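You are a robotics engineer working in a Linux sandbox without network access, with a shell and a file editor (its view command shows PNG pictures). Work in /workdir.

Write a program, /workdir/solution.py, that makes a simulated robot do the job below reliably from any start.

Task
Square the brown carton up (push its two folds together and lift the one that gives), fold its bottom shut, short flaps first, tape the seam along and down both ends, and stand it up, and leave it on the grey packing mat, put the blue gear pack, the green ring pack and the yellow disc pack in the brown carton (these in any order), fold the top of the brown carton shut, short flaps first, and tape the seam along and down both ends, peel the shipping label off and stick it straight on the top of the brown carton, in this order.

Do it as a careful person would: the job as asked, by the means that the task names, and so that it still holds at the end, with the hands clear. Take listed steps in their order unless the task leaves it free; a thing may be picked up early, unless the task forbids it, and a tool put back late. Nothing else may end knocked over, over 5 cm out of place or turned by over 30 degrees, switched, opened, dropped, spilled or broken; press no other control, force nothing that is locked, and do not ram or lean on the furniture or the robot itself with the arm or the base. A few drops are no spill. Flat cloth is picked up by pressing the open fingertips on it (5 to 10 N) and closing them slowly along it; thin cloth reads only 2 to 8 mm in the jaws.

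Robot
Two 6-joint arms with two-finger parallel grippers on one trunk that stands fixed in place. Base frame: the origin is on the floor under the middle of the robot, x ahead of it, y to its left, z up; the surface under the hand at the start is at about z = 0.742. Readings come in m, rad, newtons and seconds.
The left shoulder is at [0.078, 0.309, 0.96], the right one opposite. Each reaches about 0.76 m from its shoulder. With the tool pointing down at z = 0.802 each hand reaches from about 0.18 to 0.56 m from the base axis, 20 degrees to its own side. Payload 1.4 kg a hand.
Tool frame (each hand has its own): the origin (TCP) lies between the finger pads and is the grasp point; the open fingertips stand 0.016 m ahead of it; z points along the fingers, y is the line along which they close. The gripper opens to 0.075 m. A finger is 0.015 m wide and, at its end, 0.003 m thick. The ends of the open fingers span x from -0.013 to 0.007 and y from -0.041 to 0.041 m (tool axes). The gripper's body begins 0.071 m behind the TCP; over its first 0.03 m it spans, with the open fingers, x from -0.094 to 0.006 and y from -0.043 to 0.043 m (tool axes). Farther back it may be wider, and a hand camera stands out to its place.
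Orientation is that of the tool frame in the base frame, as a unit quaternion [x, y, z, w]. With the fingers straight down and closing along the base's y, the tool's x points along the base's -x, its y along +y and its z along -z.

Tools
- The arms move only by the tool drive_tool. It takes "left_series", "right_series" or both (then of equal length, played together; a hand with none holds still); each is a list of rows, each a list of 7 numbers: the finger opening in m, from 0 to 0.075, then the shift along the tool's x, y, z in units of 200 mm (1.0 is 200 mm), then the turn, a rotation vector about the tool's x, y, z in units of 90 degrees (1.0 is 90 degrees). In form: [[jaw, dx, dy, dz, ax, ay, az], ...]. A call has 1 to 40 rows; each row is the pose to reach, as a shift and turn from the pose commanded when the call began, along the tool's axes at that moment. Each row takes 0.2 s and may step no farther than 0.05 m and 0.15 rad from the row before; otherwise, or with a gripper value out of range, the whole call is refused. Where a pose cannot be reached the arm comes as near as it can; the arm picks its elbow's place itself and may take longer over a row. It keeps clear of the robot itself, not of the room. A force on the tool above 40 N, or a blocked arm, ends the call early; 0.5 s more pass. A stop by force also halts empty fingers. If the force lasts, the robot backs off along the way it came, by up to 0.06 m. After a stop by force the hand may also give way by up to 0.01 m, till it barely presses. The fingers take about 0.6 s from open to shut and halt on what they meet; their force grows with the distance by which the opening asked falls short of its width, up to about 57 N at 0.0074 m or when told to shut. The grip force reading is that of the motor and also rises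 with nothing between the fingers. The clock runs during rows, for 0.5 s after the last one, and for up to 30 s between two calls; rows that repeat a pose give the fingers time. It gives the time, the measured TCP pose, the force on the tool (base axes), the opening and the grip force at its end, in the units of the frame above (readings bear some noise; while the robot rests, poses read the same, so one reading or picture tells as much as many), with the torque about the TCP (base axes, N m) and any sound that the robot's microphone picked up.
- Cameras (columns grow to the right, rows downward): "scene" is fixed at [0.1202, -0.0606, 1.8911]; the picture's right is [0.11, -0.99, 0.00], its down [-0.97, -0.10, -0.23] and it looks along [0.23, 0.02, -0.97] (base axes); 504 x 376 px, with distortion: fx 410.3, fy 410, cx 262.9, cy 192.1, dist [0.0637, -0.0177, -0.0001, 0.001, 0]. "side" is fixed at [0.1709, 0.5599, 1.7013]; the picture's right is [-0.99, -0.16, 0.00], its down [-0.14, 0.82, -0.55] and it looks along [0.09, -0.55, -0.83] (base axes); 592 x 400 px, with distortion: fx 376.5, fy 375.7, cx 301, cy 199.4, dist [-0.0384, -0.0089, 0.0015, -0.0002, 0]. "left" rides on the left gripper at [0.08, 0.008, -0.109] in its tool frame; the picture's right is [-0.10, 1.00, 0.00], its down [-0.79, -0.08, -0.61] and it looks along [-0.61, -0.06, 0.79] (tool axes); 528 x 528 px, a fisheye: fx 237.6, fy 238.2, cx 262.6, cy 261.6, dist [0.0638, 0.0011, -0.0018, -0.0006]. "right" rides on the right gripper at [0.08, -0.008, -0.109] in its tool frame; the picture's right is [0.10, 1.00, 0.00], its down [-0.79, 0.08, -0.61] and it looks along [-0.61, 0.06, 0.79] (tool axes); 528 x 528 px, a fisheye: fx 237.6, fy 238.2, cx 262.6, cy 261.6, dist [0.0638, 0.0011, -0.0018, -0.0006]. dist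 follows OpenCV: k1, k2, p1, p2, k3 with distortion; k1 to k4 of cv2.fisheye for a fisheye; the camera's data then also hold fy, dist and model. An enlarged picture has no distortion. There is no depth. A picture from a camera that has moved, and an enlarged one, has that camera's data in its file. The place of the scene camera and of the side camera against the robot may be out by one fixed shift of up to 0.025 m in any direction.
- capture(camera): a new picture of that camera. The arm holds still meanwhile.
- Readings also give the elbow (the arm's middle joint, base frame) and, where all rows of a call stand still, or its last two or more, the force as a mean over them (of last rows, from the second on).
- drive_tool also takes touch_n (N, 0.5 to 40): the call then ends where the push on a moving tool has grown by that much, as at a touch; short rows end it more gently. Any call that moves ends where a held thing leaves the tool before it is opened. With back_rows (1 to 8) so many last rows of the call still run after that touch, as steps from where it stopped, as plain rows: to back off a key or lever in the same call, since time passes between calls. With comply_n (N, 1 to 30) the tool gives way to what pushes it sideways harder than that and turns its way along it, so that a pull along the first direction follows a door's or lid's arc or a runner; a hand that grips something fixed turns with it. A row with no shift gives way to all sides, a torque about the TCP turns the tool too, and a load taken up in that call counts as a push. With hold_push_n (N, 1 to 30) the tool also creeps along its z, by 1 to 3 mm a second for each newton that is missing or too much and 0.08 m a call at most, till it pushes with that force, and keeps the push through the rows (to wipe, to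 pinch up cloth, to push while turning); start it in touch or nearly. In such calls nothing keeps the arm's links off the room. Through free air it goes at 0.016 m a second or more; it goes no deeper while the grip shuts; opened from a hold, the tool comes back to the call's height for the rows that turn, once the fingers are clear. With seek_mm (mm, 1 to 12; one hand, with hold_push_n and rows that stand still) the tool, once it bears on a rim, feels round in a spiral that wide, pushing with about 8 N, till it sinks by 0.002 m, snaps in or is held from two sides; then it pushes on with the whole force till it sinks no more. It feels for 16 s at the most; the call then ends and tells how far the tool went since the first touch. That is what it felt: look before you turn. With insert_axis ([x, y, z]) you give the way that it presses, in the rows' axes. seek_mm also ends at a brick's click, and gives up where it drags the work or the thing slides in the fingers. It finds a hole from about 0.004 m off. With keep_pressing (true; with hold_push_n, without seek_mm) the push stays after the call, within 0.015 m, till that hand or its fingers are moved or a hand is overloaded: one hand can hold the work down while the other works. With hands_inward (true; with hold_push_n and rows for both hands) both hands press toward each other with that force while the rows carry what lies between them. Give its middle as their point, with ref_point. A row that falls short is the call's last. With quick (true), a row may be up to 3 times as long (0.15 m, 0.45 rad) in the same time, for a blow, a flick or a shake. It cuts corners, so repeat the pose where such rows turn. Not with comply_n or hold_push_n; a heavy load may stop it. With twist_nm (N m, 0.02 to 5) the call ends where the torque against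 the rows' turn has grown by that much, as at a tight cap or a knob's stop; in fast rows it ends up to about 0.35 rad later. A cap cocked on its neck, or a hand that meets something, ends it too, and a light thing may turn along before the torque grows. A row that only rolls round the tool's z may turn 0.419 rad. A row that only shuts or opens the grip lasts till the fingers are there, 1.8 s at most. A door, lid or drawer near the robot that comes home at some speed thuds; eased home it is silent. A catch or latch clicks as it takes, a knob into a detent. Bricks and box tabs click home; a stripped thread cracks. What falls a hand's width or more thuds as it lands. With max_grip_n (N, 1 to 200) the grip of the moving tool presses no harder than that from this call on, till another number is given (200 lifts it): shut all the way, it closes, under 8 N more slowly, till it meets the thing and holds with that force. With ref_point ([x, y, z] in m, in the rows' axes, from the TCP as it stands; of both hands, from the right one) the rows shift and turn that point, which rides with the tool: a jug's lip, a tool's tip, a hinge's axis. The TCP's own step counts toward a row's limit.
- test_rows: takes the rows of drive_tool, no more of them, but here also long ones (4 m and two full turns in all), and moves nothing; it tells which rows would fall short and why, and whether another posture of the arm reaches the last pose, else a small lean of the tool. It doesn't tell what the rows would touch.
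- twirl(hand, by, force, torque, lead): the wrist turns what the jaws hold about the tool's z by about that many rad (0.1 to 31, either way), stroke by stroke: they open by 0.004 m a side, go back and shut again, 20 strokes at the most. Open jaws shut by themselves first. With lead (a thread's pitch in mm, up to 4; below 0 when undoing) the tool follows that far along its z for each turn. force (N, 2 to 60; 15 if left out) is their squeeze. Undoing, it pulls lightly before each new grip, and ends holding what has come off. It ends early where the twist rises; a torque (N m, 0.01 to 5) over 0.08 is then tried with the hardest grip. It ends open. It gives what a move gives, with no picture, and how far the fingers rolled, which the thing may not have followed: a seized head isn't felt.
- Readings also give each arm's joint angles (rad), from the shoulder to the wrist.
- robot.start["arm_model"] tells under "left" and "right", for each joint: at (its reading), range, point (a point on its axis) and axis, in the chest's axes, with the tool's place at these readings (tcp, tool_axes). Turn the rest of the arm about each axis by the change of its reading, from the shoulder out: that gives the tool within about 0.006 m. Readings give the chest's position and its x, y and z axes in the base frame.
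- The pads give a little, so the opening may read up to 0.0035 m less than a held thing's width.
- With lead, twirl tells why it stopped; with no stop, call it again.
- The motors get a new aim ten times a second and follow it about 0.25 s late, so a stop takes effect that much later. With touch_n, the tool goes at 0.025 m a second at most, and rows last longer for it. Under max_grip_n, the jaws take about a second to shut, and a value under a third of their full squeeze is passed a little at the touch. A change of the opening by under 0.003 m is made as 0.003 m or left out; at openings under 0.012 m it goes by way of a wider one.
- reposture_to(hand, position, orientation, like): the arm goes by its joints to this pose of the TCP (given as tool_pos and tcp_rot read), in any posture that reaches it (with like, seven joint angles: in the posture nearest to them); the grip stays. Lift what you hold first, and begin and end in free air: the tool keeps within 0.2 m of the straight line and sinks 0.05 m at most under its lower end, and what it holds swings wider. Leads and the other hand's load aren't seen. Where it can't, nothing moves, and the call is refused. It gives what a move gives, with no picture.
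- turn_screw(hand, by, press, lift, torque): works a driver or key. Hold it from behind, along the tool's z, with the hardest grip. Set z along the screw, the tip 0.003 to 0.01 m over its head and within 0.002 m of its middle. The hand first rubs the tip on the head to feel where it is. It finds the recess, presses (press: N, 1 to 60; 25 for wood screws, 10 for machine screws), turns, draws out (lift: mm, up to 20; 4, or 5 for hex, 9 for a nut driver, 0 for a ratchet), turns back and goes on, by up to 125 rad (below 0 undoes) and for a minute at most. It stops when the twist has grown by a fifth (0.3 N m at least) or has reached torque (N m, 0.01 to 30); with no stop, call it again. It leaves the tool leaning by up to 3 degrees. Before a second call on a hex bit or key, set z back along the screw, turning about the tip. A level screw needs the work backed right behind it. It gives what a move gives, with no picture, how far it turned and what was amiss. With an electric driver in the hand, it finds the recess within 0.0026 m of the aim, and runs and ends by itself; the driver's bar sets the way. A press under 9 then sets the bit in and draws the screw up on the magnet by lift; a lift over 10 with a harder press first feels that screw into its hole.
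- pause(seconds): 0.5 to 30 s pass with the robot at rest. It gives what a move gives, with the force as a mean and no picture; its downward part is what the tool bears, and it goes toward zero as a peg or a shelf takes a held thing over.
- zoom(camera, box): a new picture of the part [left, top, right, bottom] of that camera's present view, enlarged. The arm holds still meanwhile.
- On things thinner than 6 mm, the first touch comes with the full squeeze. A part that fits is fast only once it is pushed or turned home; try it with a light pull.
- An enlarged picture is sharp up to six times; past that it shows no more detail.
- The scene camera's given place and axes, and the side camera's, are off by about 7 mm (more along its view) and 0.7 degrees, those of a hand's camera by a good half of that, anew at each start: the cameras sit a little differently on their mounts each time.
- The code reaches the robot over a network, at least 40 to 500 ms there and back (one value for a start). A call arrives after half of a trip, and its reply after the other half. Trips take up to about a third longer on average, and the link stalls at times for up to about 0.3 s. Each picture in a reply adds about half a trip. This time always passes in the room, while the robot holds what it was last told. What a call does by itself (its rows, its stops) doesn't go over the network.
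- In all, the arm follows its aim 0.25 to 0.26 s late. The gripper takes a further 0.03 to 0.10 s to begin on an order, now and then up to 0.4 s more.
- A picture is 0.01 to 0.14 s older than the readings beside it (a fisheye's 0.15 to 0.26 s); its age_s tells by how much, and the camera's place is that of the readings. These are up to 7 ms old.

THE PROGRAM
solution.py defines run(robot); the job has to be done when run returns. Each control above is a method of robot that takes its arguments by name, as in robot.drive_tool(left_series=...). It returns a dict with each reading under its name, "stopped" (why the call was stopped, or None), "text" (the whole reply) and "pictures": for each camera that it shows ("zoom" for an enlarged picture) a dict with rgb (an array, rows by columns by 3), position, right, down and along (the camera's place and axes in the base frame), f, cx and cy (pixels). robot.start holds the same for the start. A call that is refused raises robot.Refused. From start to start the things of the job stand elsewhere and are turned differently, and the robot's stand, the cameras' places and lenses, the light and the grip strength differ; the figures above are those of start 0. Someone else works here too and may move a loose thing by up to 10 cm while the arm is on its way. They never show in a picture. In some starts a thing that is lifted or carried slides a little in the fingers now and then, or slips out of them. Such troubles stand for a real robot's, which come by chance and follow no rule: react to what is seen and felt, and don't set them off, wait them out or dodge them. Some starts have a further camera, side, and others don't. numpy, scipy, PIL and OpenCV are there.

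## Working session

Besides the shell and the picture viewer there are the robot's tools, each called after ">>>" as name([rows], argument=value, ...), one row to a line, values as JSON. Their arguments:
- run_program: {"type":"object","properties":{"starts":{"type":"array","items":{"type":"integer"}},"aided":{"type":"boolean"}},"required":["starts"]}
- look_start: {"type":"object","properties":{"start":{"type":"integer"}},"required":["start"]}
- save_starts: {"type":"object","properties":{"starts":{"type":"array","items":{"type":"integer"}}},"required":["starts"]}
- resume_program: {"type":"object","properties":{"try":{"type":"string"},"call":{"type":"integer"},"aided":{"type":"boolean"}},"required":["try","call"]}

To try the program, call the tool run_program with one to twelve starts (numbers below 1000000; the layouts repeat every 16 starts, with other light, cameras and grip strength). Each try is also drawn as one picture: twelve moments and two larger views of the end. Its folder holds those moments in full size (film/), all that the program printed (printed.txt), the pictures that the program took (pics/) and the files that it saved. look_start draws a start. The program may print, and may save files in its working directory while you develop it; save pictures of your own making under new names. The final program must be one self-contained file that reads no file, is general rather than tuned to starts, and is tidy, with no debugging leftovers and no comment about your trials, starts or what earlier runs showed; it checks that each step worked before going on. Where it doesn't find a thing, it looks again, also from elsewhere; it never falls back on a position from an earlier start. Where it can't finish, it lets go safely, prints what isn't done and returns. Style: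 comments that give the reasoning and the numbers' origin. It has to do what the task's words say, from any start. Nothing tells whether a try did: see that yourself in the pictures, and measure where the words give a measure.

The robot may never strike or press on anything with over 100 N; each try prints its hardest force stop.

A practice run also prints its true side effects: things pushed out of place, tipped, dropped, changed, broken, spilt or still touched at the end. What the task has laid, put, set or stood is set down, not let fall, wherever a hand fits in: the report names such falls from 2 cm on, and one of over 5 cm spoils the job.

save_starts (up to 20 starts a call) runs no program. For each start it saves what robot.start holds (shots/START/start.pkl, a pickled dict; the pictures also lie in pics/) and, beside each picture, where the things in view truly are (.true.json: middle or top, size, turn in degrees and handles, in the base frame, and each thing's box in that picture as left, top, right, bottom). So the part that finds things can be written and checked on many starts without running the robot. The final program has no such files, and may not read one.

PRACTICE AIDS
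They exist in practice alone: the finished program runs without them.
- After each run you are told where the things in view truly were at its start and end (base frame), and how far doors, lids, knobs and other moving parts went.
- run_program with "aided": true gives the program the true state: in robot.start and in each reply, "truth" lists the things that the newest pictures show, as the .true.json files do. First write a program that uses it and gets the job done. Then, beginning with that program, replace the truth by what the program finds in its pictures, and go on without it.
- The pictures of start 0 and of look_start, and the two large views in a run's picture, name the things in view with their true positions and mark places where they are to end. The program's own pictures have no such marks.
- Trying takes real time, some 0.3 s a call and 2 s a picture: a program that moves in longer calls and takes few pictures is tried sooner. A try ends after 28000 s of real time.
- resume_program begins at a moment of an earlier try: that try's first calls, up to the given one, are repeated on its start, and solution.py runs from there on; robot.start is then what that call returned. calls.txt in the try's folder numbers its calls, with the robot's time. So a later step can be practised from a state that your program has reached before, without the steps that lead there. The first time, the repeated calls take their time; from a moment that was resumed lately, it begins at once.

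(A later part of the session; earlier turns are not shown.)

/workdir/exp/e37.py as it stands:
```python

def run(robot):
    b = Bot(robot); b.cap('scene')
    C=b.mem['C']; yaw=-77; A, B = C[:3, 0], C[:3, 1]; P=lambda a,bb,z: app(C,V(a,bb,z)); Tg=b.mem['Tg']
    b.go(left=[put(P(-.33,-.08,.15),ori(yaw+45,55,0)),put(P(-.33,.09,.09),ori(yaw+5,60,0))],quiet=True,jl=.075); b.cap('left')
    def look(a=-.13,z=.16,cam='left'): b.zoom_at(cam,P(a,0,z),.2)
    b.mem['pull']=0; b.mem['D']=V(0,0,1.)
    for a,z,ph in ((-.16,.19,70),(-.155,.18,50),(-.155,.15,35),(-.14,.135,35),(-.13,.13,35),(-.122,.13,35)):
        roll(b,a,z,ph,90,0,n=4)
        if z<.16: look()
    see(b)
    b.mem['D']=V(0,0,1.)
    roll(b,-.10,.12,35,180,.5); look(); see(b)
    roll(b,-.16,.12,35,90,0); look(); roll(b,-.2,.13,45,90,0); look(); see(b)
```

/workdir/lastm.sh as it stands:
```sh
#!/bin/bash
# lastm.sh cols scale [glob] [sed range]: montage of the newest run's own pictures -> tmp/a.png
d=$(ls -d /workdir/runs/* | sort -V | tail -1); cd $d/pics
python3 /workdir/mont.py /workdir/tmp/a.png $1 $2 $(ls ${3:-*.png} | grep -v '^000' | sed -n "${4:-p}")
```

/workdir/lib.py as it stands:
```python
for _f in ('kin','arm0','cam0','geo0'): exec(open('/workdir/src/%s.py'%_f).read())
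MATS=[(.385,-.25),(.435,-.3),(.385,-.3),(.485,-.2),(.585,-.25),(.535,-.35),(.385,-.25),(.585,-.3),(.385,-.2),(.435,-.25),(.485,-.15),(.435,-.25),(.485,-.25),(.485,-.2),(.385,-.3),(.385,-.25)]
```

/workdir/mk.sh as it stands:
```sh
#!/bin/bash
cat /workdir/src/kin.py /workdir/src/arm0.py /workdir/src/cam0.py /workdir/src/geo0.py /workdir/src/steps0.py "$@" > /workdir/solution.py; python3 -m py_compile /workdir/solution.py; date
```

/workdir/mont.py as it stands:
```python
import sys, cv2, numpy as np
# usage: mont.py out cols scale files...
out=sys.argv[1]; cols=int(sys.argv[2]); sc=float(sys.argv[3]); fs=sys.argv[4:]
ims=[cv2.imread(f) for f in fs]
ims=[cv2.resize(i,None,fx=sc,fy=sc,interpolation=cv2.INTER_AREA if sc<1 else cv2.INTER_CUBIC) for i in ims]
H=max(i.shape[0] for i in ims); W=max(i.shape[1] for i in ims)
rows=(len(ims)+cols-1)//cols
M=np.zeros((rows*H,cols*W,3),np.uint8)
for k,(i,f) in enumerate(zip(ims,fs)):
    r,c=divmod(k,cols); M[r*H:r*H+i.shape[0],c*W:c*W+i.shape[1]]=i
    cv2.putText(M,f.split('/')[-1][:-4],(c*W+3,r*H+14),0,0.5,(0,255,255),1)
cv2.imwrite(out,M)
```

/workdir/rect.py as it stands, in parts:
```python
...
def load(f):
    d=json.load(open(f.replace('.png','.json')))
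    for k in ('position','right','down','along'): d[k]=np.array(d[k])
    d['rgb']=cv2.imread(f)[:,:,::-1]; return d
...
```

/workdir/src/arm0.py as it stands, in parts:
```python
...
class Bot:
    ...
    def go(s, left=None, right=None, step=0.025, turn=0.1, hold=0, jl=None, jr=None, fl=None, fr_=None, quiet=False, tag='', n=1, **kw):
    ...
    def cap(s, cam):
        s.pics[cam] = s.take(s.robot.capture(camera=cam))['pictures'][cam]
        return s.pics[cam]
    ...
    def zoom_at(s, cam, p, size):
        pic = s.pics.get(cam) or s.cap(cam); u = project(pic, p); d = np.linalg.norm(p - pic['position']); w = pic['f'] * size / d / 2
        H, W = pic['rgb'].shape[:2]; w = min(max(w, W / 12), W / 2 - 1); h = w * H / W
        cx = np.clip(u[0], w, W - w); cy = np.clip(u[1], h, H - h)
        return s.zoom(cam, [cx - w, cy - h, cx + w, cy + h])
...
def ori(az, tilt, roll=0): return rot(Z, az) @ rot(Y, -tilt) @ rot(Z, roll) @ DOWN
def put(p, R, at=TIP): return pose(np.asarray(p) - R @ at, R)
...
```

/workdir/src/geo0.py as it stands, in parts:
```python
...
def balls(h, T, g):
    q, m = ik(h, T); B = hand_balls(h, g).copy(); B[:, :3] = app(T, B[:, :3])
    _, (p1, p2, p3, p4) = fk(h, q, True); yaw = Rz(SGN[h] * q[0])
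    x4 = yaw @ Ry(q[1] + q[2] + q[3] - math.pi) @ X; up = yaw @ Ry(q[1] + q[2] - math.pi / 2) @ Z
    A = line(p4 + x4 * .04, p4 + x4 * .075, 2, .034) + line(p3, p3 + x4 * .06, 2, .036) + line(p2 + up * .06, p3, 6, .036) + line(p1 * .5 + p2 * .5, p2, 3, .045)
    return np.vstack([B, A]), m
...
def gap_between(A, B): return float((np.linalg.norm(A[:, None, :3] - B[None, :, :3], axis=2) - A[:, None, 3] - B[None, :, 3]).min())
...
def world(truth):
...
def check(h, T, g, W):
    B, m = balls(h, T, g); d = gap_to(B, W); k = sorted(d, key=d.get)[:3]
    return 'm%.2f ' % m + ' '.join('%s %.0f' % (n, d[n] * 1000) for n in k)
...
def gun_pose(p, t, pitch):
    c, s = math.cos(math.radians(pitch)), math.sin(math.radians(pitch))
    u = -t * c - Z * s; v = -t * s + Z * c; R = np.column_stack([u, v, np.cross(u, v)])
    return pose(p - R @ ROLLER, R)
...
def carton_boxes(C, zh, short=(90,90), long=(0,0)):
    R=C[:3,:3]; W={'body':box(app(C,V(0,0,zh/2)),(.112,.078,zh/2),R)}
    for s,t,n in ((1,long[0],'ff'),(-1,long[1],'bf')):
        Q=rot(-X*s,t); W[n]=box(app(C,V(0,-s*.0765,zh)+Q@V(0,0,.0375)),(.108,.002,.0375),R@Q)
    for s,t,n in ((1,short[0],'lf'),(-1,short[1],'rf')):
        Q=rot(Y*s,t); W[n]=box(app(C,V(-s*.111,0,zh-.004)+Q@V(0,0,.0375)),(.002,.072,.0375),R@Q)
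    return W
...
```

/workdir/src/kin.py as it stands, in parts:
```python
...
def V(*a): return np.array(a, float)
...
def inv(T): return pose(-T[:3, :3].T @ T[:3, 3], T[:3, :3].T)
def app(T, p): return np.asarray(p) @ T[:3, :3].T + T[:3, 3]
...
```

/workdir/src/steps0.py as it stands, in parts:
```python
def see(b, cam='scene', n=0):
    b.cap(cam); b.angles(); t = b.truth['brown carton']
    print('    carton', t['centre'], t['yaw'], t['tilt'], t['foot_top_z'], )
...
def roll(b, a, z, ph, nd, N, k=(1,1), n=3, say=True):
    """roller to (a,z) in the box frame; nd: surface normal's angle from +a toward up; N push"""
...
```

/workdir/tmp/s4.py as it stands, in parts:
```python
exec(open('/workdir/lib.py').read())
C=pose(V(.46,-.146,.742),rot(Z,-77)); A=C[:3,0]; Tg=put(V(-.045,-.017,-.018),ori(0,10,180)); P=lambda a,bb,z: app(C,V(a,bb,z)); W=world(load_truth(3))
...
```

View /workdir/start0/pics/000_scene.png

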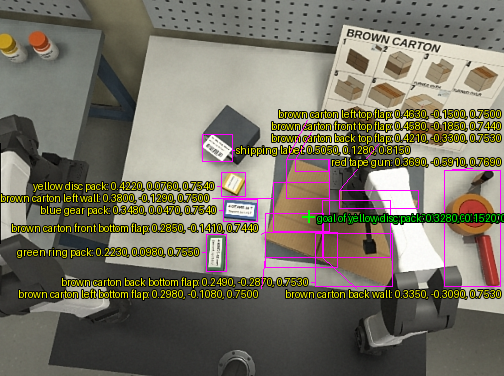

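```bash
cd /workdir && ls runs | tail -5; ls runs/053_start19 runs/053_start19/pics; cat runs/053_start19/printed.txt; tail -30 runs/053_start19/calls.txt | cut -c1-200; cat runs/052_start19/printed.txt
```

```text
049_start19
050_start19
051_start19
052_start19
053_start19
runs/053_start19:
calls.txt
film
film.png
pics
printed.txt
solution.py
state.pkl

runs/053_start19/pics:
249_scene.json
249_scene.png
250_scene.json
250_scene.png
252_left.json
252_left.png
253_zoom.json
253_zoom.png
255_zoom.json
255_zoom.png
257_zoom.json
257_zoom.png
259_zoom.json
259_zoom.png
261_zoom.json
261_zoom.png
263_zoom.json
263_zoom.png
264_scene.json
264_scene.png
resumed 285.6 0.023482930036286917 /workdir/runs/052_start19/state.pkl 284.6
   >> ["left hand out of reach, approached as far as the arm can: row 5 (row 5: the arm would meet the robot's body; short by 0.029 m and 0.087 rad)"]
   >> ['heard: snap']
  roll -168 170 p100 -> [-183.   28.  228.] rot [ 8.  5. -0.] D [ 1.7 -3.1 -5.3] felt [-2.  3. -5.]
  roll -160 150 p100 -> [-154.   -3.  143.] rot [-1. -3.  1.] D [ 1.  -2.8 -4.6] felt [ 1. -1. -7.]
  roll -160 150 p112 -> [-166.    3.  157.] rot [ 1. -0.  2.] D [ 1.7 -3.1 -5.4] felt [ 1. -1. -6.]
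  roll -160 150 p125 -> [-171.   22.  177.] rot [6. 0. 2.] D [ 2.9 -5.5 -8.4] felt [ 5. -7. -5.]
  roll -190 170 p110 -> [-175.  -21.  144.] rot [-3. -6.  4.] D [ 1.2 -3.2 -5.6] felt [ -1.   0. -13.]
    ang lb=96 fb=90 bb=90 rb=91 lt=1 ft=1 rt=-0 bt=2 lw=87 bw=93 rw=87
    carton [0.387, -0.163, 0.868] -77.0 90 [0.818, 0.919]
190 272.4 s capture
191 273.9 s drive_tool
192 275.2 s drive_tool
193 276.5 s drive_tool
194 277.8 s drive_tool
195 278.1 s capture
196 278.4 s zoom
197 278.8 s capture
198 281.4 s drive_tool
199 281.6 s capture
200 282.0 s zoom
201 284.6 s drive_tool
202 284.9 s capture
203 285.2 s zoom
204 285.6 s capture
205 285.9 s capture
206 287.8 s drive_tool
207 288.0 s capture
208 288.4 s zoom
209 290.2 s drive_tool
210 290.4 s zoom
211 292.1 s drive_tool
212 292.3 s zoom
213 294.1 s drive_tool
214 294.4 s zoom
215 296.4 s drive_tool
216 296.6 s zoom
217 299.7 s drive_tool
218 299.9 s zoom
219 300.3 s capture
resumed 256.4 0.013270487638035622 /workdir/runs/051_start19/state.pkl 255.5
   >> ['heard: rip']
  roll -0 193 p60 -> [  1.   2. 190.] rot [-0. -0.  0.] D [ 1.4  1.  -3. ] felt [-2. -1. -7.]
    ang lb=96 fb=90 bb=90 rb=91 lt=1 ft=0 rt=-0 bt=3 lw=87 bw=93 rw=87
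    carton [0.389, -0.162, 0.868] -77.0 90 [0.818, 0.919]
   >> ['heard: rip']
  roll -20 193 p60 -> [-21.   2. 190.] rot [-0.  0.  0.] D [ 1.4  0.7 -3. ] felt [-2. -2. -6.]
   >> ['heard: rip']
  roll -45 193 p60 -> [-47.   1. 190.] rot [-0.  0.  1.] D [ 1.7  0.6 -3. ] felt [-1. -1. -7.]
   >> ['heard: rip']
  roll -70 193 p60 -> [-68.   0. 191.] rot [-0. -0.  0.] D [ 1.5  0.5 -3. ] felt [-1. -1. -7.]
   >> ['heard: rip']
  roll -90 193 p60 -> [-90.   0. 191.] rot [-0. -0.  0.] D [ 1.5  0.5 -3. ] felt [-1. -0. -8.]
  roll -105 193 p60 -> [-112.    2.  190.] rot [0. 1. 1.] D [ 2.3  0.3 -3. ] felt [-0. -0. -8.]
    ang lb=96 fb=90 bb=90 rb=91 lt=1 ft=0 rt=-0 bt=3 lw=87 bw=93 rw=87
    ang lb=96 fb=90 bb=90 rb=91 lt=1 ft=0 rt=-0 bt=3 lw=87 bw=93 rw=87
    carton [0.386, -0.146, 0.88] -77.0 90 [0.817, 0.944]
  roll -120 193 p60 -> [-126.    2.  190.] rot [0. 2. 0.] D [ 2.9  0.  -3. ] felt [ 0. -2. -3.]
  roll -140 191 p60 -> [-133.   -8.  182.] rot [-2. -0. -1.] D [2.2 0.9 1. ] felt [ 0. -1.  3.]
  roll -160 191 p60 -> [-161.   -1.  191.] rot [-0.  1. -0.] D [2.3 1.  1. ] felt [0. 1. 2.]
  roll -170 191 p60 -> [-168.    1.  192.] rot [ 0.  1. -0.] D [2.1 0.8 0.9] felt [-0. -1.  2.]
    ang lb=96 fb=90 bb=90 rb=91 lt=1 ft=0 rt=-0 bt=2 lw=87 bw=93 rw=87
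    ang lb=96 fb=90 bb=90 rb=91 lt=1 ft=0 rt=-0 bt=2 lw=87 bw=93 rw=87
    carton [0.388, -0.163, 0.868] -77.0 90 [0.818, 0.919]
  roll -170 191 p80 -> [-171.    7.  196.] rot [ 1.  1. -1.] D [2.2 0.1 0.4] felt [-0. -0.  1.]
    ang lb=96 fb=90 bb=90 rb=91 lt=1 ft=0 rt=-0 bt=2 lw=87 bw=93 rw=87
  roll -170 191 p100 -> [-165.   -0.  187.] rot [-1. -1. -0.] D [1.6 0.1 0.8] felt [-0. -0.  1.]
    ang lb=96 fb=90 bb=90 rb=91 lt=1 ft=0 rt=-0 bt=2 lw=87 bw=93 rw=87
    ang lb=96 fb=90 bb=90 rb=91 lt=1 ft=0 rt=-0 bt=2 lw=87 bw=93 rw=87
    carton [0.388, -0.163, 0.868] -77.0 90 [0.818, 0.919]
```

```bash
cd /workdir && cat > tmp/c.py <<'E'
exec(open('/workdir/lib.py').read())
import pickle
L=pickle.load(open('runs/052_start19/state.pkl','rb')); e=L[-1]; C=e['S']['mem']['C']; Tg=e['S']['mem']['Tg']; yaw=-77
P=lambda a,bb,z: app(C,V(a,bb,z)); W=world(e['truth']); W.update(carton_boxes(C,.1775,long=(90,90)))
print(C); print(e['S']['des']['left'], app(inv(C),e['T']['left'][:3,3]))
for T in (e['S']['des']['left'],put(P(-.33,-.02,.22),ori(yaw+45,55,0)),put(P(-.33,.09,.09),ori(yaw+5,60,0)),put(P(-.33,.05,.15),ori(yaw+25,60,0))):
    print(check('left',T,.075,W))
E
python3 tmp/c.py
```

```text
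[[ 0.225   0.9744  0.      0.4595]
 [-0.9744  0.225   0.     -0.1458]
 [ 0.      0.      1.      0.742 ]
 [ 0.      0.      0.      1.    ]]
[[-0.4042  0.2924  0.8667  0.235 ]
 [ 0.1236  0.9563 -0.265   0.0151]
 [-0.9063  0.     -0.4226  0.9488]
 [ 0.      0.      0.      1.    ]] [-0.2096 -0.1824  0.2038]
m0.61 bar 11 body 133 ff 135
m0.58 bar 81 green 195 body 197
m0.54 yellow 50 table 65 blue 110
m0.65 yellow 100 table 125 blue 149
```

```bash
cd /workdir && sed -i 's/put(P(-.33,-.08,.15),ori(yaw+45,55,0))/put(P(-.33,-.02,.22),ori(yaw+45,55,0))/' exp/e37.py && ./mk.sh exp/e37.py
```

```text
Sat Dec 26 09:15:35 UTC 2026
```

>>> resume_program(try="052_start19", call=204, aided=true)

```text
start 19: the program ran to its end; ended at 313 s after 22 calls; force stops 0; side effects: pk gun is still touched; picture: runs/054_start19/film.png
truly, at the start (base frame, m): brown carton middle [0.476, -0.088, 0.744], turned -76.0 degrees; grey packing mat top [0.485, -0.2, 0.742], turned -90.0 degrees; blue gear pack middle [0.498, 0.085, 0.754], turned -175.0 degrees; brown carton inside top [0.432, -0.099, 0.82], turned -76.0 degrees; green ring pack middle [0.328, 0.078, 0.755], turned 153.0 degrees; yellow disc pack middle [0.386, 0.29, 0.754], turned -104.0 degrees; shipping label middle [0.665, 0.059, 0.815], turned -75.0 degrees; brown carton left bottom flap middle [0.385, -0.074, 0.75], turned to 0.0 degrees (shut 90.0, open 0.0); brown carton front bottom flap middle [0.389, -0.109, 0.744], turned to 0.0 degrees (shut 90.0, open 0.0); brown carton left wall middle [0.467, -0.054, 0.75], turned to 2.0 degrees (shut 90.0, open 0.0); brown carton back bottom flap middle [0.425, -0.255, 0.753], turned to 0.0 degrees (shut 90.0, open 0.0); brown carton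 right bottom flap middle [0.437, -0.288, 0.746], turned to -0.0 degrees (shut 90.0, open 0.0); brown carton back wall middle [0.511, -0.234, 0.753], turned to 178.0 degrees (shut 90.0, open 0.0); brown carton left top flap middle [0.55, -0.034, 0.75], turned to 0.0 degrees (shut 90.0, open 0.0); brown carton front top flap middle [0.562, -0.067, 0.744], turned to 0.0 degrees (shut 90.0, open 0.0); brown carton right wall middle [0.519, -0.268, 0.746], turned to 2.0 degrees (shut 90.0, open 0.0)
truly, at the end (base frame, m): brown carton middle [0.392, -0.185, 0.868], turned -75.0 degrees; blue gear pack middle [0.498, 0.085, 0.754], turned -175.0 degrees; brown carton inside top [0.466, -0.165, 0.913], turned -75.0 degrees; green ring pack middle [0.328, 0.078, 0.755], turned 153.0 degrees; yellow disc pack middle [0.386, 0.29, 0.754], turned -104.0 degrees; shipping label middle [0.665, 0.059, 0.815], turned -75.0 degrees; red tape gun middle [0.398, 0.113, 0.992], turned -76.0 degrees; brown carton left wall middle [0.438, -0.06, 0.868], turned to 87.4 degrees (shut 90.0, open 0.0); brown carton left top flap middle [0.438, -0.061, 0.784], turned to 1.1 degrees (shut 90.0, open 0.0); brown carton left bottom flap middle [0.446, -0.097, 0.912], turned to 95.6 degrees (shut 90.0, open 0.0); label feeder middle [0.723, 0.074, 0.777], turned -75.0 degrees; brown carton front bottom flap middle [0.429, -0.175, 0.919], turned to 90.4 degrees (shut 90.0, open 0.0); brown carton back bottom flap middle [0.505, -0.161, 0.919], turned to 89.9 degrees (shut 90.0, open 0.0); brown carton back wall middle [0.542, -0.151, 0.868], turned to 92.6 degrees (shut 90.0, open 0.0); brown carton back top flap middle [0.541, -0.151, 0.78], turned to 2.1 degrees (shut 90.0, open 0.0); brown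 carton front top flap middle [0.393, -0.185, 0.78], turned to 0.5 degrees (shut 90.0, open 0.0)
truly, parts that move: brown carton left bottom flap turns from 90 (shut) to 0 (open) degrees: 0 at the start, 0 to 95.6 on the way, 95.6 at the end; brown carton front bottom flap turns from 90 (shut) to 0 (open) degrees: 0 at the start, 0 to 90.4 on the way, 90.4 at the end; brown carton left wall turns from 90 (shut) to 0 (open) degrees: 2 at the start, 2 to 87.4 on the way, 87.4 at the end; brown carton back bottom flap turns from 90 (shut) to 0 (open) degrees: 0 at the start, 0 to 89.9 on the way, 89.9 at the end; brown carton right bottom flap turns from 90 (shut) to 0 (open) degrees: -0 at the start, -0 to 91.4 on the way, 91.4 at the end; brown carton back wall turns from 90 (shut) to 0 (open) degrees: 178 at the start, 92.6 to 178 on the way, 92.6 at the end; brown carton left top flap turns from 90 (shut) to 0 (open) degrees: 0 at the start, 0 to 1.1 on the way, 1.1 at the end; brown carton front top flap turns from 90 (shut) to 0 (open) degrees: 0 at the start, 0 to 0.5 on the way, 0.5 at the end
resumed 285.6 0.023482930036286917 /workdir/runs/052_start19/state.pkl 284.6
  roll -160 190 p70 -> [-163.    1.  191.] rot [0. 1. 0.] D [ 0.4 -0.1  0.9] felt [ 0. -0.  1.]
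  roll -155 180 p50 -> [-150.   -3.  180.] rot [-0. -1. -0.] D [-0.2  0.3  0.9] felt [0. 1. 1.]
  roll -155 150 p35 -> [-154.   -2.  152.] rot [-0.  0.  0.] D [-0.3  0.5  0.6] felt [-0.  0.  2.]
  roll -140 135 p35 -> [-142.    1.  134.] rot [-0. -0.  0.] D [-0.1  0.4  0.7] felt [-0.  0.  1.]
  roll -130 130 p35 -> [-130.    0.  122.] rot [-1. -1.  0.] D [-0.   0.4  1.6] felt [-0.  0.  1.]
  roll -122 130 p35 -> [-122.    2.  127.] rot [-1. -1.  0.] D [-0.1  0.2  1.9] felt [-0. -0.  1.]
    ang lb=96 fb=90 bb=90 rb=91 lt=1 ft=0 rt=-0 bt=2 lw=87 bw=93 rw=87
    carton [0.388, -0.163, 0.868] -77.0 90 [0.818, 0.919]
  roll -100 120 p35 -> [-97.  -1. 117.] rot [-1. -1.  0.] D [0.  0.1 1.3] felt [0. 0. 1.]
    ang lb=96 fb=90 bb=90 rb=91 lt=1 ft=0 rt=-0 bt=2 lw=87 bw=93 rw=87
    carton [0.392, -0.185, 0.868] -75.0 90 [0.818, 0.919]
  roll -160 120 p35 -> [-158.   -0.  128.] rot [ 0.  0. -0.] D [-0.2  0.2  0.4] felt [0. 0. 0.]
   >> ['heard: snap']
  roll -200 130 p45 -> [-201.    0.  121.] rot [-0. -0.  0.] D [-0.1  0.1  1.4] felt [-0. -0.  1.]
    ang lb=96 fb=90 bb=90 rb=91 lt=1 ft=0 rt=-0 bt=2 lw=87 bw=93 rw=87
    carton [0.392, -0.185, 0.868] -75.0 90 [0.818, 0.919]
```

```bash
cd /workdir && ./lastm.sh 3 0.8 '*zoom.png'; ls runs/054_start19/pics | head -40
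```

```text
250_scene.json
250_scene.png
251_scene.json
251_scene.png
253_left.json
253_left.png
257_zoom.json
257_zoom.png
259_zoom.json
259_zoom.png
262_zoom.json
262_zoom.png
264_zoom.json
264_zoom.png
265_scene.json
265_scene.png
267_zoom.json
267_zoom.png
268_scene.json
268_scene.png
270_zoom.json
270_zoom.png
272_zoom.json
272_zoom.png
273_scene.json
273_scene.png
```

View /workdir/tmp/a.png

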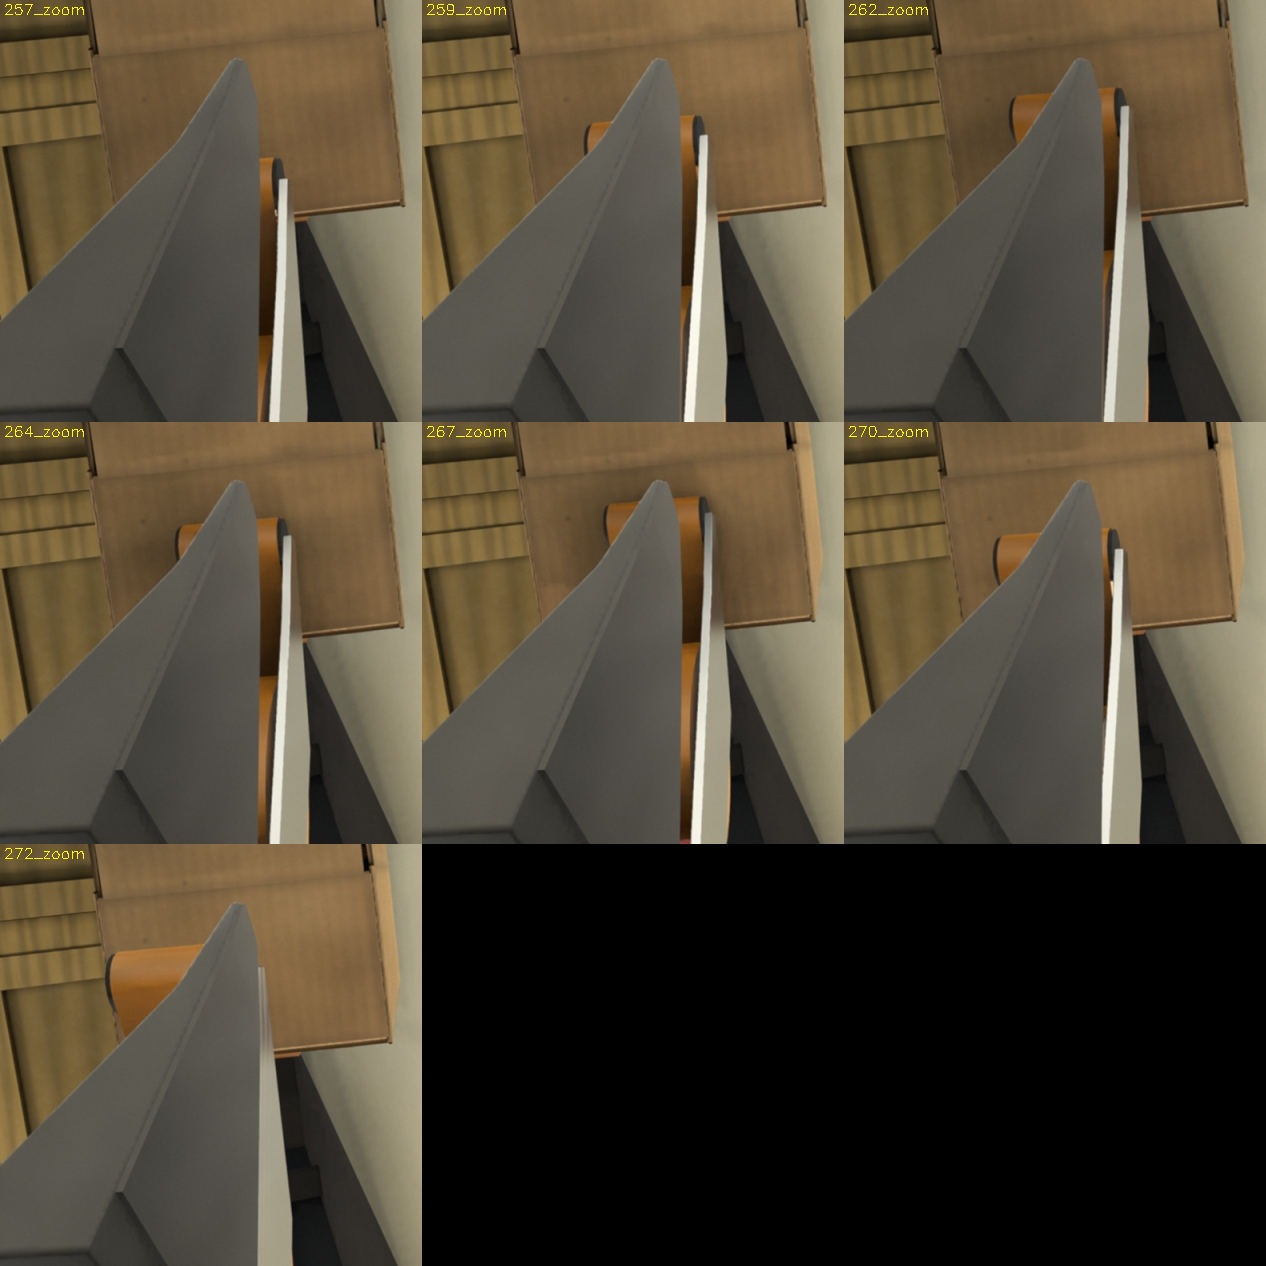

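```bash
cd /workdir && cat > tmp/c.py <<'E'
exec(open('/workdir/lib.py').read())
import pickle
L=pickle.load(open('runs/052_start19/state.pkl','rb')); e=L[-1]; C=e['S']['mem']['C']; Tg=e['S']['mem']['Tg']; yaw=-77
P=lambda a,bb,z: app(C,V(a,bb,z)); W=world(e['truth']); W.update(carton_boxes(C,.1775,long=(90,90)))
for p,az,tilt in (((-.27,.14,.13),-42,60),((-.27,.12,.13),-35,65),((-.3,.1,.13),-28,65),((-.25,-.14,.13),45,65),((-.27,-.1,.1),32,60)):
    T=put(P(*p),ori(yaw+az,tilt,0)); B,_=balls('left',T,.075)
    print(p,az,check('left',T,.075,W),[round(gap_between(B,balls('right',gun_pose(P(a,0,z),-C[:3,0],ph)@Tg,.02)[0]),3) for a,z,ph in ((-.165,.19,100),(-.14,.13,50),(-.135,.13,90),(-.19,.2,80))])
for a,z,ph in ((-.165,.19,100),(-.14,.13,50),(-.135,.13,90),(-.19,.2,80)):
    print(check('right',gun_pose(P(a,0,z),-C[:3,0],ph)@Tg,.02,W))
E
python3 tmp/c.py
```

```text
(-0.27, 0.14, 0.13) -42 m-0.61 bar 50 feeder 91 table 105 [0.248, 0.074, 0.227, 0.184]
(-0.27, 0.12, 0.13) -35 m-0.59 bar 49 table 92 feeder 103 [0.247, 0.08, 0.224, 0.191]
(-0.3, 0.1, 0.13) -28 m-0.23 bar 83 table 92 blue 117 [0.26, 0.088, 0.236, 0.192]
(-0.25, -0.14, 0.13) 45 m0.11 bar -43 green 100 table 128 [0.136, 0.023, 0.131, 0.106]
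(-0.27, -0.1, 0.1) 32 m0.10 bar 4 green 71 table 87 [0.153, 0.028, 0.142, 0.119]
m1.01 ff 118 body 120 lf 123
m0.54 body 99 ff 101 lf 104
m0.87 ff 71 body 72 lf 77
m0.75 bar 153 ff 154 body 154
```

```bash
cd /workdir && cat > tmp/c.py <<'E'
exec(open('/workdir/lib.py').read())
import pickle
L=pickle.load(open('runs/052_start19/state.pkl','rb')); e=L[-1]; C=e['S']['mem']['C']; Tg=e['S']['mem']['Tg']; yaw=-77
P=lambda a,bb,z: app(C,V(a,bb,z)); W=world(e['truth']); W.update(carton_boxes(C,.1775,long=(90,90)))
for p,az,tilt in (((-.3,.0,.1),0,60),((-.28,-.05,.1),18,60),((-.3,-.07,.12),20,60),((-.28,-.08,.13),25,55)):
    T=put(P(*p),ori(yaw+az,tilt,0)); B,_=balls('left',T,.075)
    print(p,az,check('left',T,.075,W),[round(gap_between(B,balls('right',gun_pose(P(a,0,z),-C[:3,0],ph)@Tg,.02)[0]),3) for a,z,ph in ((-.165,.19,100),(-.14,.13,60),(-.135,.13,90),(-.19,.2,80))])
E
python3 tmp/c.py
cat > exp/e38.py <<'E'

def run(robot):
    b = Bot(robot); b.cap('scene')
    C=b.mem['C']; yaw=-77; A, B = C[:3, 0], C[:3, 1]; P=lambda a,bb,z: app(C,V(a,bb,z)); Tg=b.mem['Tg']
    b.go(left=[put(P(-.35,-.02,.22),ori(yaw+45,55,0)),put(P(-.30,-.07,.12),ori(yaw+20,60,0))],quiet=True,jl=.075); b.cap('left')
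    def look(a=-.13,z=.16,cam='left'): b.zoom_at(cam,P(a,0,z),.2)
    b.mem['pull']=0; b.mem['D']=V(0,0,1.)
    for a,z,ph in ((-.16,.19,80),(-.155,.17,65),(-.148,.145,62),(-.14,.135,62),(-.14,.135,72),(-.14,.135,82),(-.14,.135,90),(-.14,.135,97)):
        roll(b,a,z,ph,90,0,n=4)
        if z<.16: look()
    see(b)
    roll(b,-.16,.15,90,90,0); look(); roll(b,-.18,.2,80,90,0); look();roll(b,-.18,.28,80,90,0); look(); see(b); b.zoom_at('side',P(-.11,0,.16),.25)
E
./mk.sh exp/e38.py
```

```text
(-0.3, 0.0, 0.1) 0 m0.56 yellow 49 table 75 green 86 [0.214, 0.091, 0.19, 0.167]
(-0.28, -0.05, 0.1) 18 m0.30 bar 67 green 71 table 75 [0.17, 0.081, 0.161, 0.128]
(-0.3, -0.07, 0.12) 20 m0.22 bar 42 green 91 table 95 [0.18, 0.084, 0.175, 0.129]
(-0.28, -0.08, 0.13) 25 m0.30 bar 36 green 102 table 119 [0.143, 0.054, 0.142, 0.096]
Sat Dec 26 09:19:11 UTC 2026
```

>>> resume_program(try="052_start19", call=204, aided=true)

```text
start 19: the program ran to its end; ended at 316 s after 27 calls; force stops 0; side effects: pk gun is still touched; picture: runs/055_start19/film.png
truly, at the start (base frame, m): brown carton middle [0.476, -0.088, 0.744], turned -76.0 degrees; grey packing mat top [0.485, -0.2, 0.742], turned -90.0 degrees; blue gear pack middle [0.498, 0.085, 0.754], turned -175.0 degrees; brown carton inside top [0.432, -0.099, 0.82], turned -76.0 degrees; green ring pack middle [0.328, 0.078, 0.755], turned 153.0 degrees; yellow disc pack middle [0.386, 0.29, 0.754], turned -104.0 degrees; shipping label middle [0.665, 0.059, 0.815], turned -75.0 degrees; brown carton left bottom flap middle [0.385, -0.074, 0.75], turned to 0.0 degrees (shut 90.0, open 0.0); brown carton front bottom flap middle [0.389, -0.109, 0.744], turned to 0.0 degrees (shut 90.0,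 open 0.0); brown carton left wall middle [0.467, -0.054, 0.75], turned to 2.0 degrees (shut 90.0, open 0.0); brown carton back bottom flap middle [0.425, -0.255, 0.753], turned to 0.0 degrees (shut 90.0, open 0.0); brown carton right bottom flap middle [0.437, -0.288, 0.746], turned to -0.0 degrees (shut 90.0, open 0.0); brown carton back wall middle [0.511, -0.234, 0.753], turned to 178.0 degrees (shut 90.0, open 0.0); brown carton left top flap middle [0.55, -0.034, 0.75], turned to 0.0 degrees (shut 90.0, open 0.0); brown carton front top flap middle [0.562, -0.067, 0.744], turned to 0.0 degrees (shut 90.0, open 0.0); brown carton right wall middle [0.519, -0.268, 0.746], turned to 2.0 degrees (shut 90.0, open 0.0)
truly, at the end (base frame, m): brown carton middle [0.388, -0.163, 0.868], turned -77.0 degrees; blue gear pack middle [0.498, 0.085, 0.754], turned -175.0 degrees; brown carton inside top [0.463, -0.145, 0.913], turned -77.0 degrees; green ring pack middle [0.328, 0.078, 0.755], turned 153.0 degrees; yellow disc pack middle [0.386, 0.29, 0.754], turned -104.0 degrees; shipping label middle [0.665, 0.059, 0.815], turned -75.0 degrees; red tape gun middle [0.422, 0.008, 1.174], turned -57.0 degrees; brown carton left wall middle [0.439, -0.04, 0.868], turned to 87.4 degrees (shut 90.0, open 0.0); brown carton left top flap middle [0.439, -0.04, 0.784], turned to 1.1 degrees (shut 90.0, open 0.0); brown carton left bottom flap middle [0.446, -0.077, 0.912], turned to 95.6 degrees (shut 90.0, open 0.0); brown carton front bottom flap middle [0.426, -0.154, 0.919], turned to 90.4 degrees (shut 90.0, open 0.0); brown carton front top flap middle [0.389, -0.163, 0.78], turned to 0.5 degrees (shut 90.0, open 0.0); brown carton back bottom flap middle [0.502,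 -0.143, 0.919], turned to 89.9 degrees (shut 90.0, open 0.0); brown carton back wall middle [0.54, -0.134, 0.868], turned to 92.6 degrees (shut 90.0, open 0.0); brown carton right bottom flap middle [0.482, -0.22, 0.914], turned to 91.4 degrees (shut 90.0, open 0.0); label feeder middle [0.723, 0.074, 0.777], turned -75.0 degrees
truly, parts that move: brown carton left bottom flap turns from 90 (shut) to 0 (open) degrees: 0 at the start, 0 to 95.6 on the way, 95.6 at the end; brown carton front bottom flap turns from 90 (shut) to 0 (open) degrees: 0 at the start, 0 to 90.4 on the way, 90.4 at the end; brown carton left wall turns from 90 (shut) to 0 (open) degrees: 2 at the start, 2 to 87.4 on the way, 87.4 at the end; brown carton back bottom flap turns from 90 (shut) to 0 (open) degrees: 0 at the start, 0 to 89.9 on the way, 89.9 at the end; brown carton right bottom flap turns from 90 (shut) to 0 (open) degrees: -0 at the start, -0 to 91.4 on the way, 91.4 at the end; brown carton back wall turns from 90 (shut) to 0 (open) degrees: 178 at the start, 92.6 to 178 on the way, 92.6 at the end; brown carton left top flap turns from 90 (shut) to 0 (open) degrees: 0 at the start, 0 to 1.1 on the way, 1.1 at the end; brown carton front top flap turns from 90 (shut) to 0 (open) degrees: 0 at the start, 0 to 0.5 on the way, 0.5 at the end
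resumed 285.6 0.023482930036286917 /workdir/runs/052_start19/state.pkl 284.6
  roll -160 190 p80 -> [-163.    1.  189.] rot [0. 1. 0.] D [ 0.4 -0.1  1.1] felt [ 0. -1.  2.]
  roll -155 170 p65 -> [-151.   -2.  169.] rot [-0. -0. -0.] D [-0.1  0.1  1.2] felt [-0. -1.  2.]
  roll -148 145 p62 -> [-149.    2.  152.] rot [ 0.  1. -0.] D [ 0.1 -0.1  0.4] felt [-0. -0.  2.]
  roll -140 135 p62 -> [-139.   -2.  134.] rot [-1. -0.  0.] D [-0.1  0.1  0.6] felt [-0. -0.  1.]
  roll -140 135 p72 -> [-141.    2.  135.] rot [ 0. -0. -0.] D [-0.  -0.2  0.5] felt [-0. -0.  1.]
  roll -140 135 p82 -> [-142.    3.  136.] rot [ 0.  0. -0.] D [ 0.3 -0.5  0.5] felt [ 0. -1.  1.]
   >> ['heard: snap']
  roll -140 135 p90 -> [-145.    6.  143.] rot [1. 1. 0.] D [ 0.9 -1.1 -0.3] felt [ 0. -1.  0.]
  roll -140 135 p97 -> [-148.    7.  148.] rot [1. 1. 1.] D [ 1.7 -1.8 -1.7] felt [ 1.  0. -2.]
    ang lb=96 fb=90 bb=90 rb=91 lt=1 ft=0 rt=-0 bt=2 lw=87 bw=93 rw=87
    carton [0.388, -0.163, 0.868] -77.0 90 [0.818, 0.919]
  roll -160 150 p90 -> [-148.  -13.  135.] rot [-3. -3.  1.] D [ 0.4 -0.3 -0.1] felt [ 1. -0. -2.]
  roll -180 200 p80 -> [-172.   -7.  191.] rot [-1. -1. -0.] D [-0.4  0.4  0.9] felt [ 0. -1.  1.]
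  roll -180 280 p80 -> [-184.    7.  287.] rot [ 2.  1. -0.] D [-0.  -0.4  0.1] felt [-0. -1.  0.]
    ang lb=96 fb=90 bb=90 rb=91 lt=1 ft=0 rt=-0 bt=2 lw=87 bw=93 rw=87
    carton [0.388, -0.163, 0.868] -77.0 90 [0.818, 0.919]
```

```bash
cd /workdir && ./lastm.sh 3 0.8 '*zoom.png'
```

```text
(no output)
```

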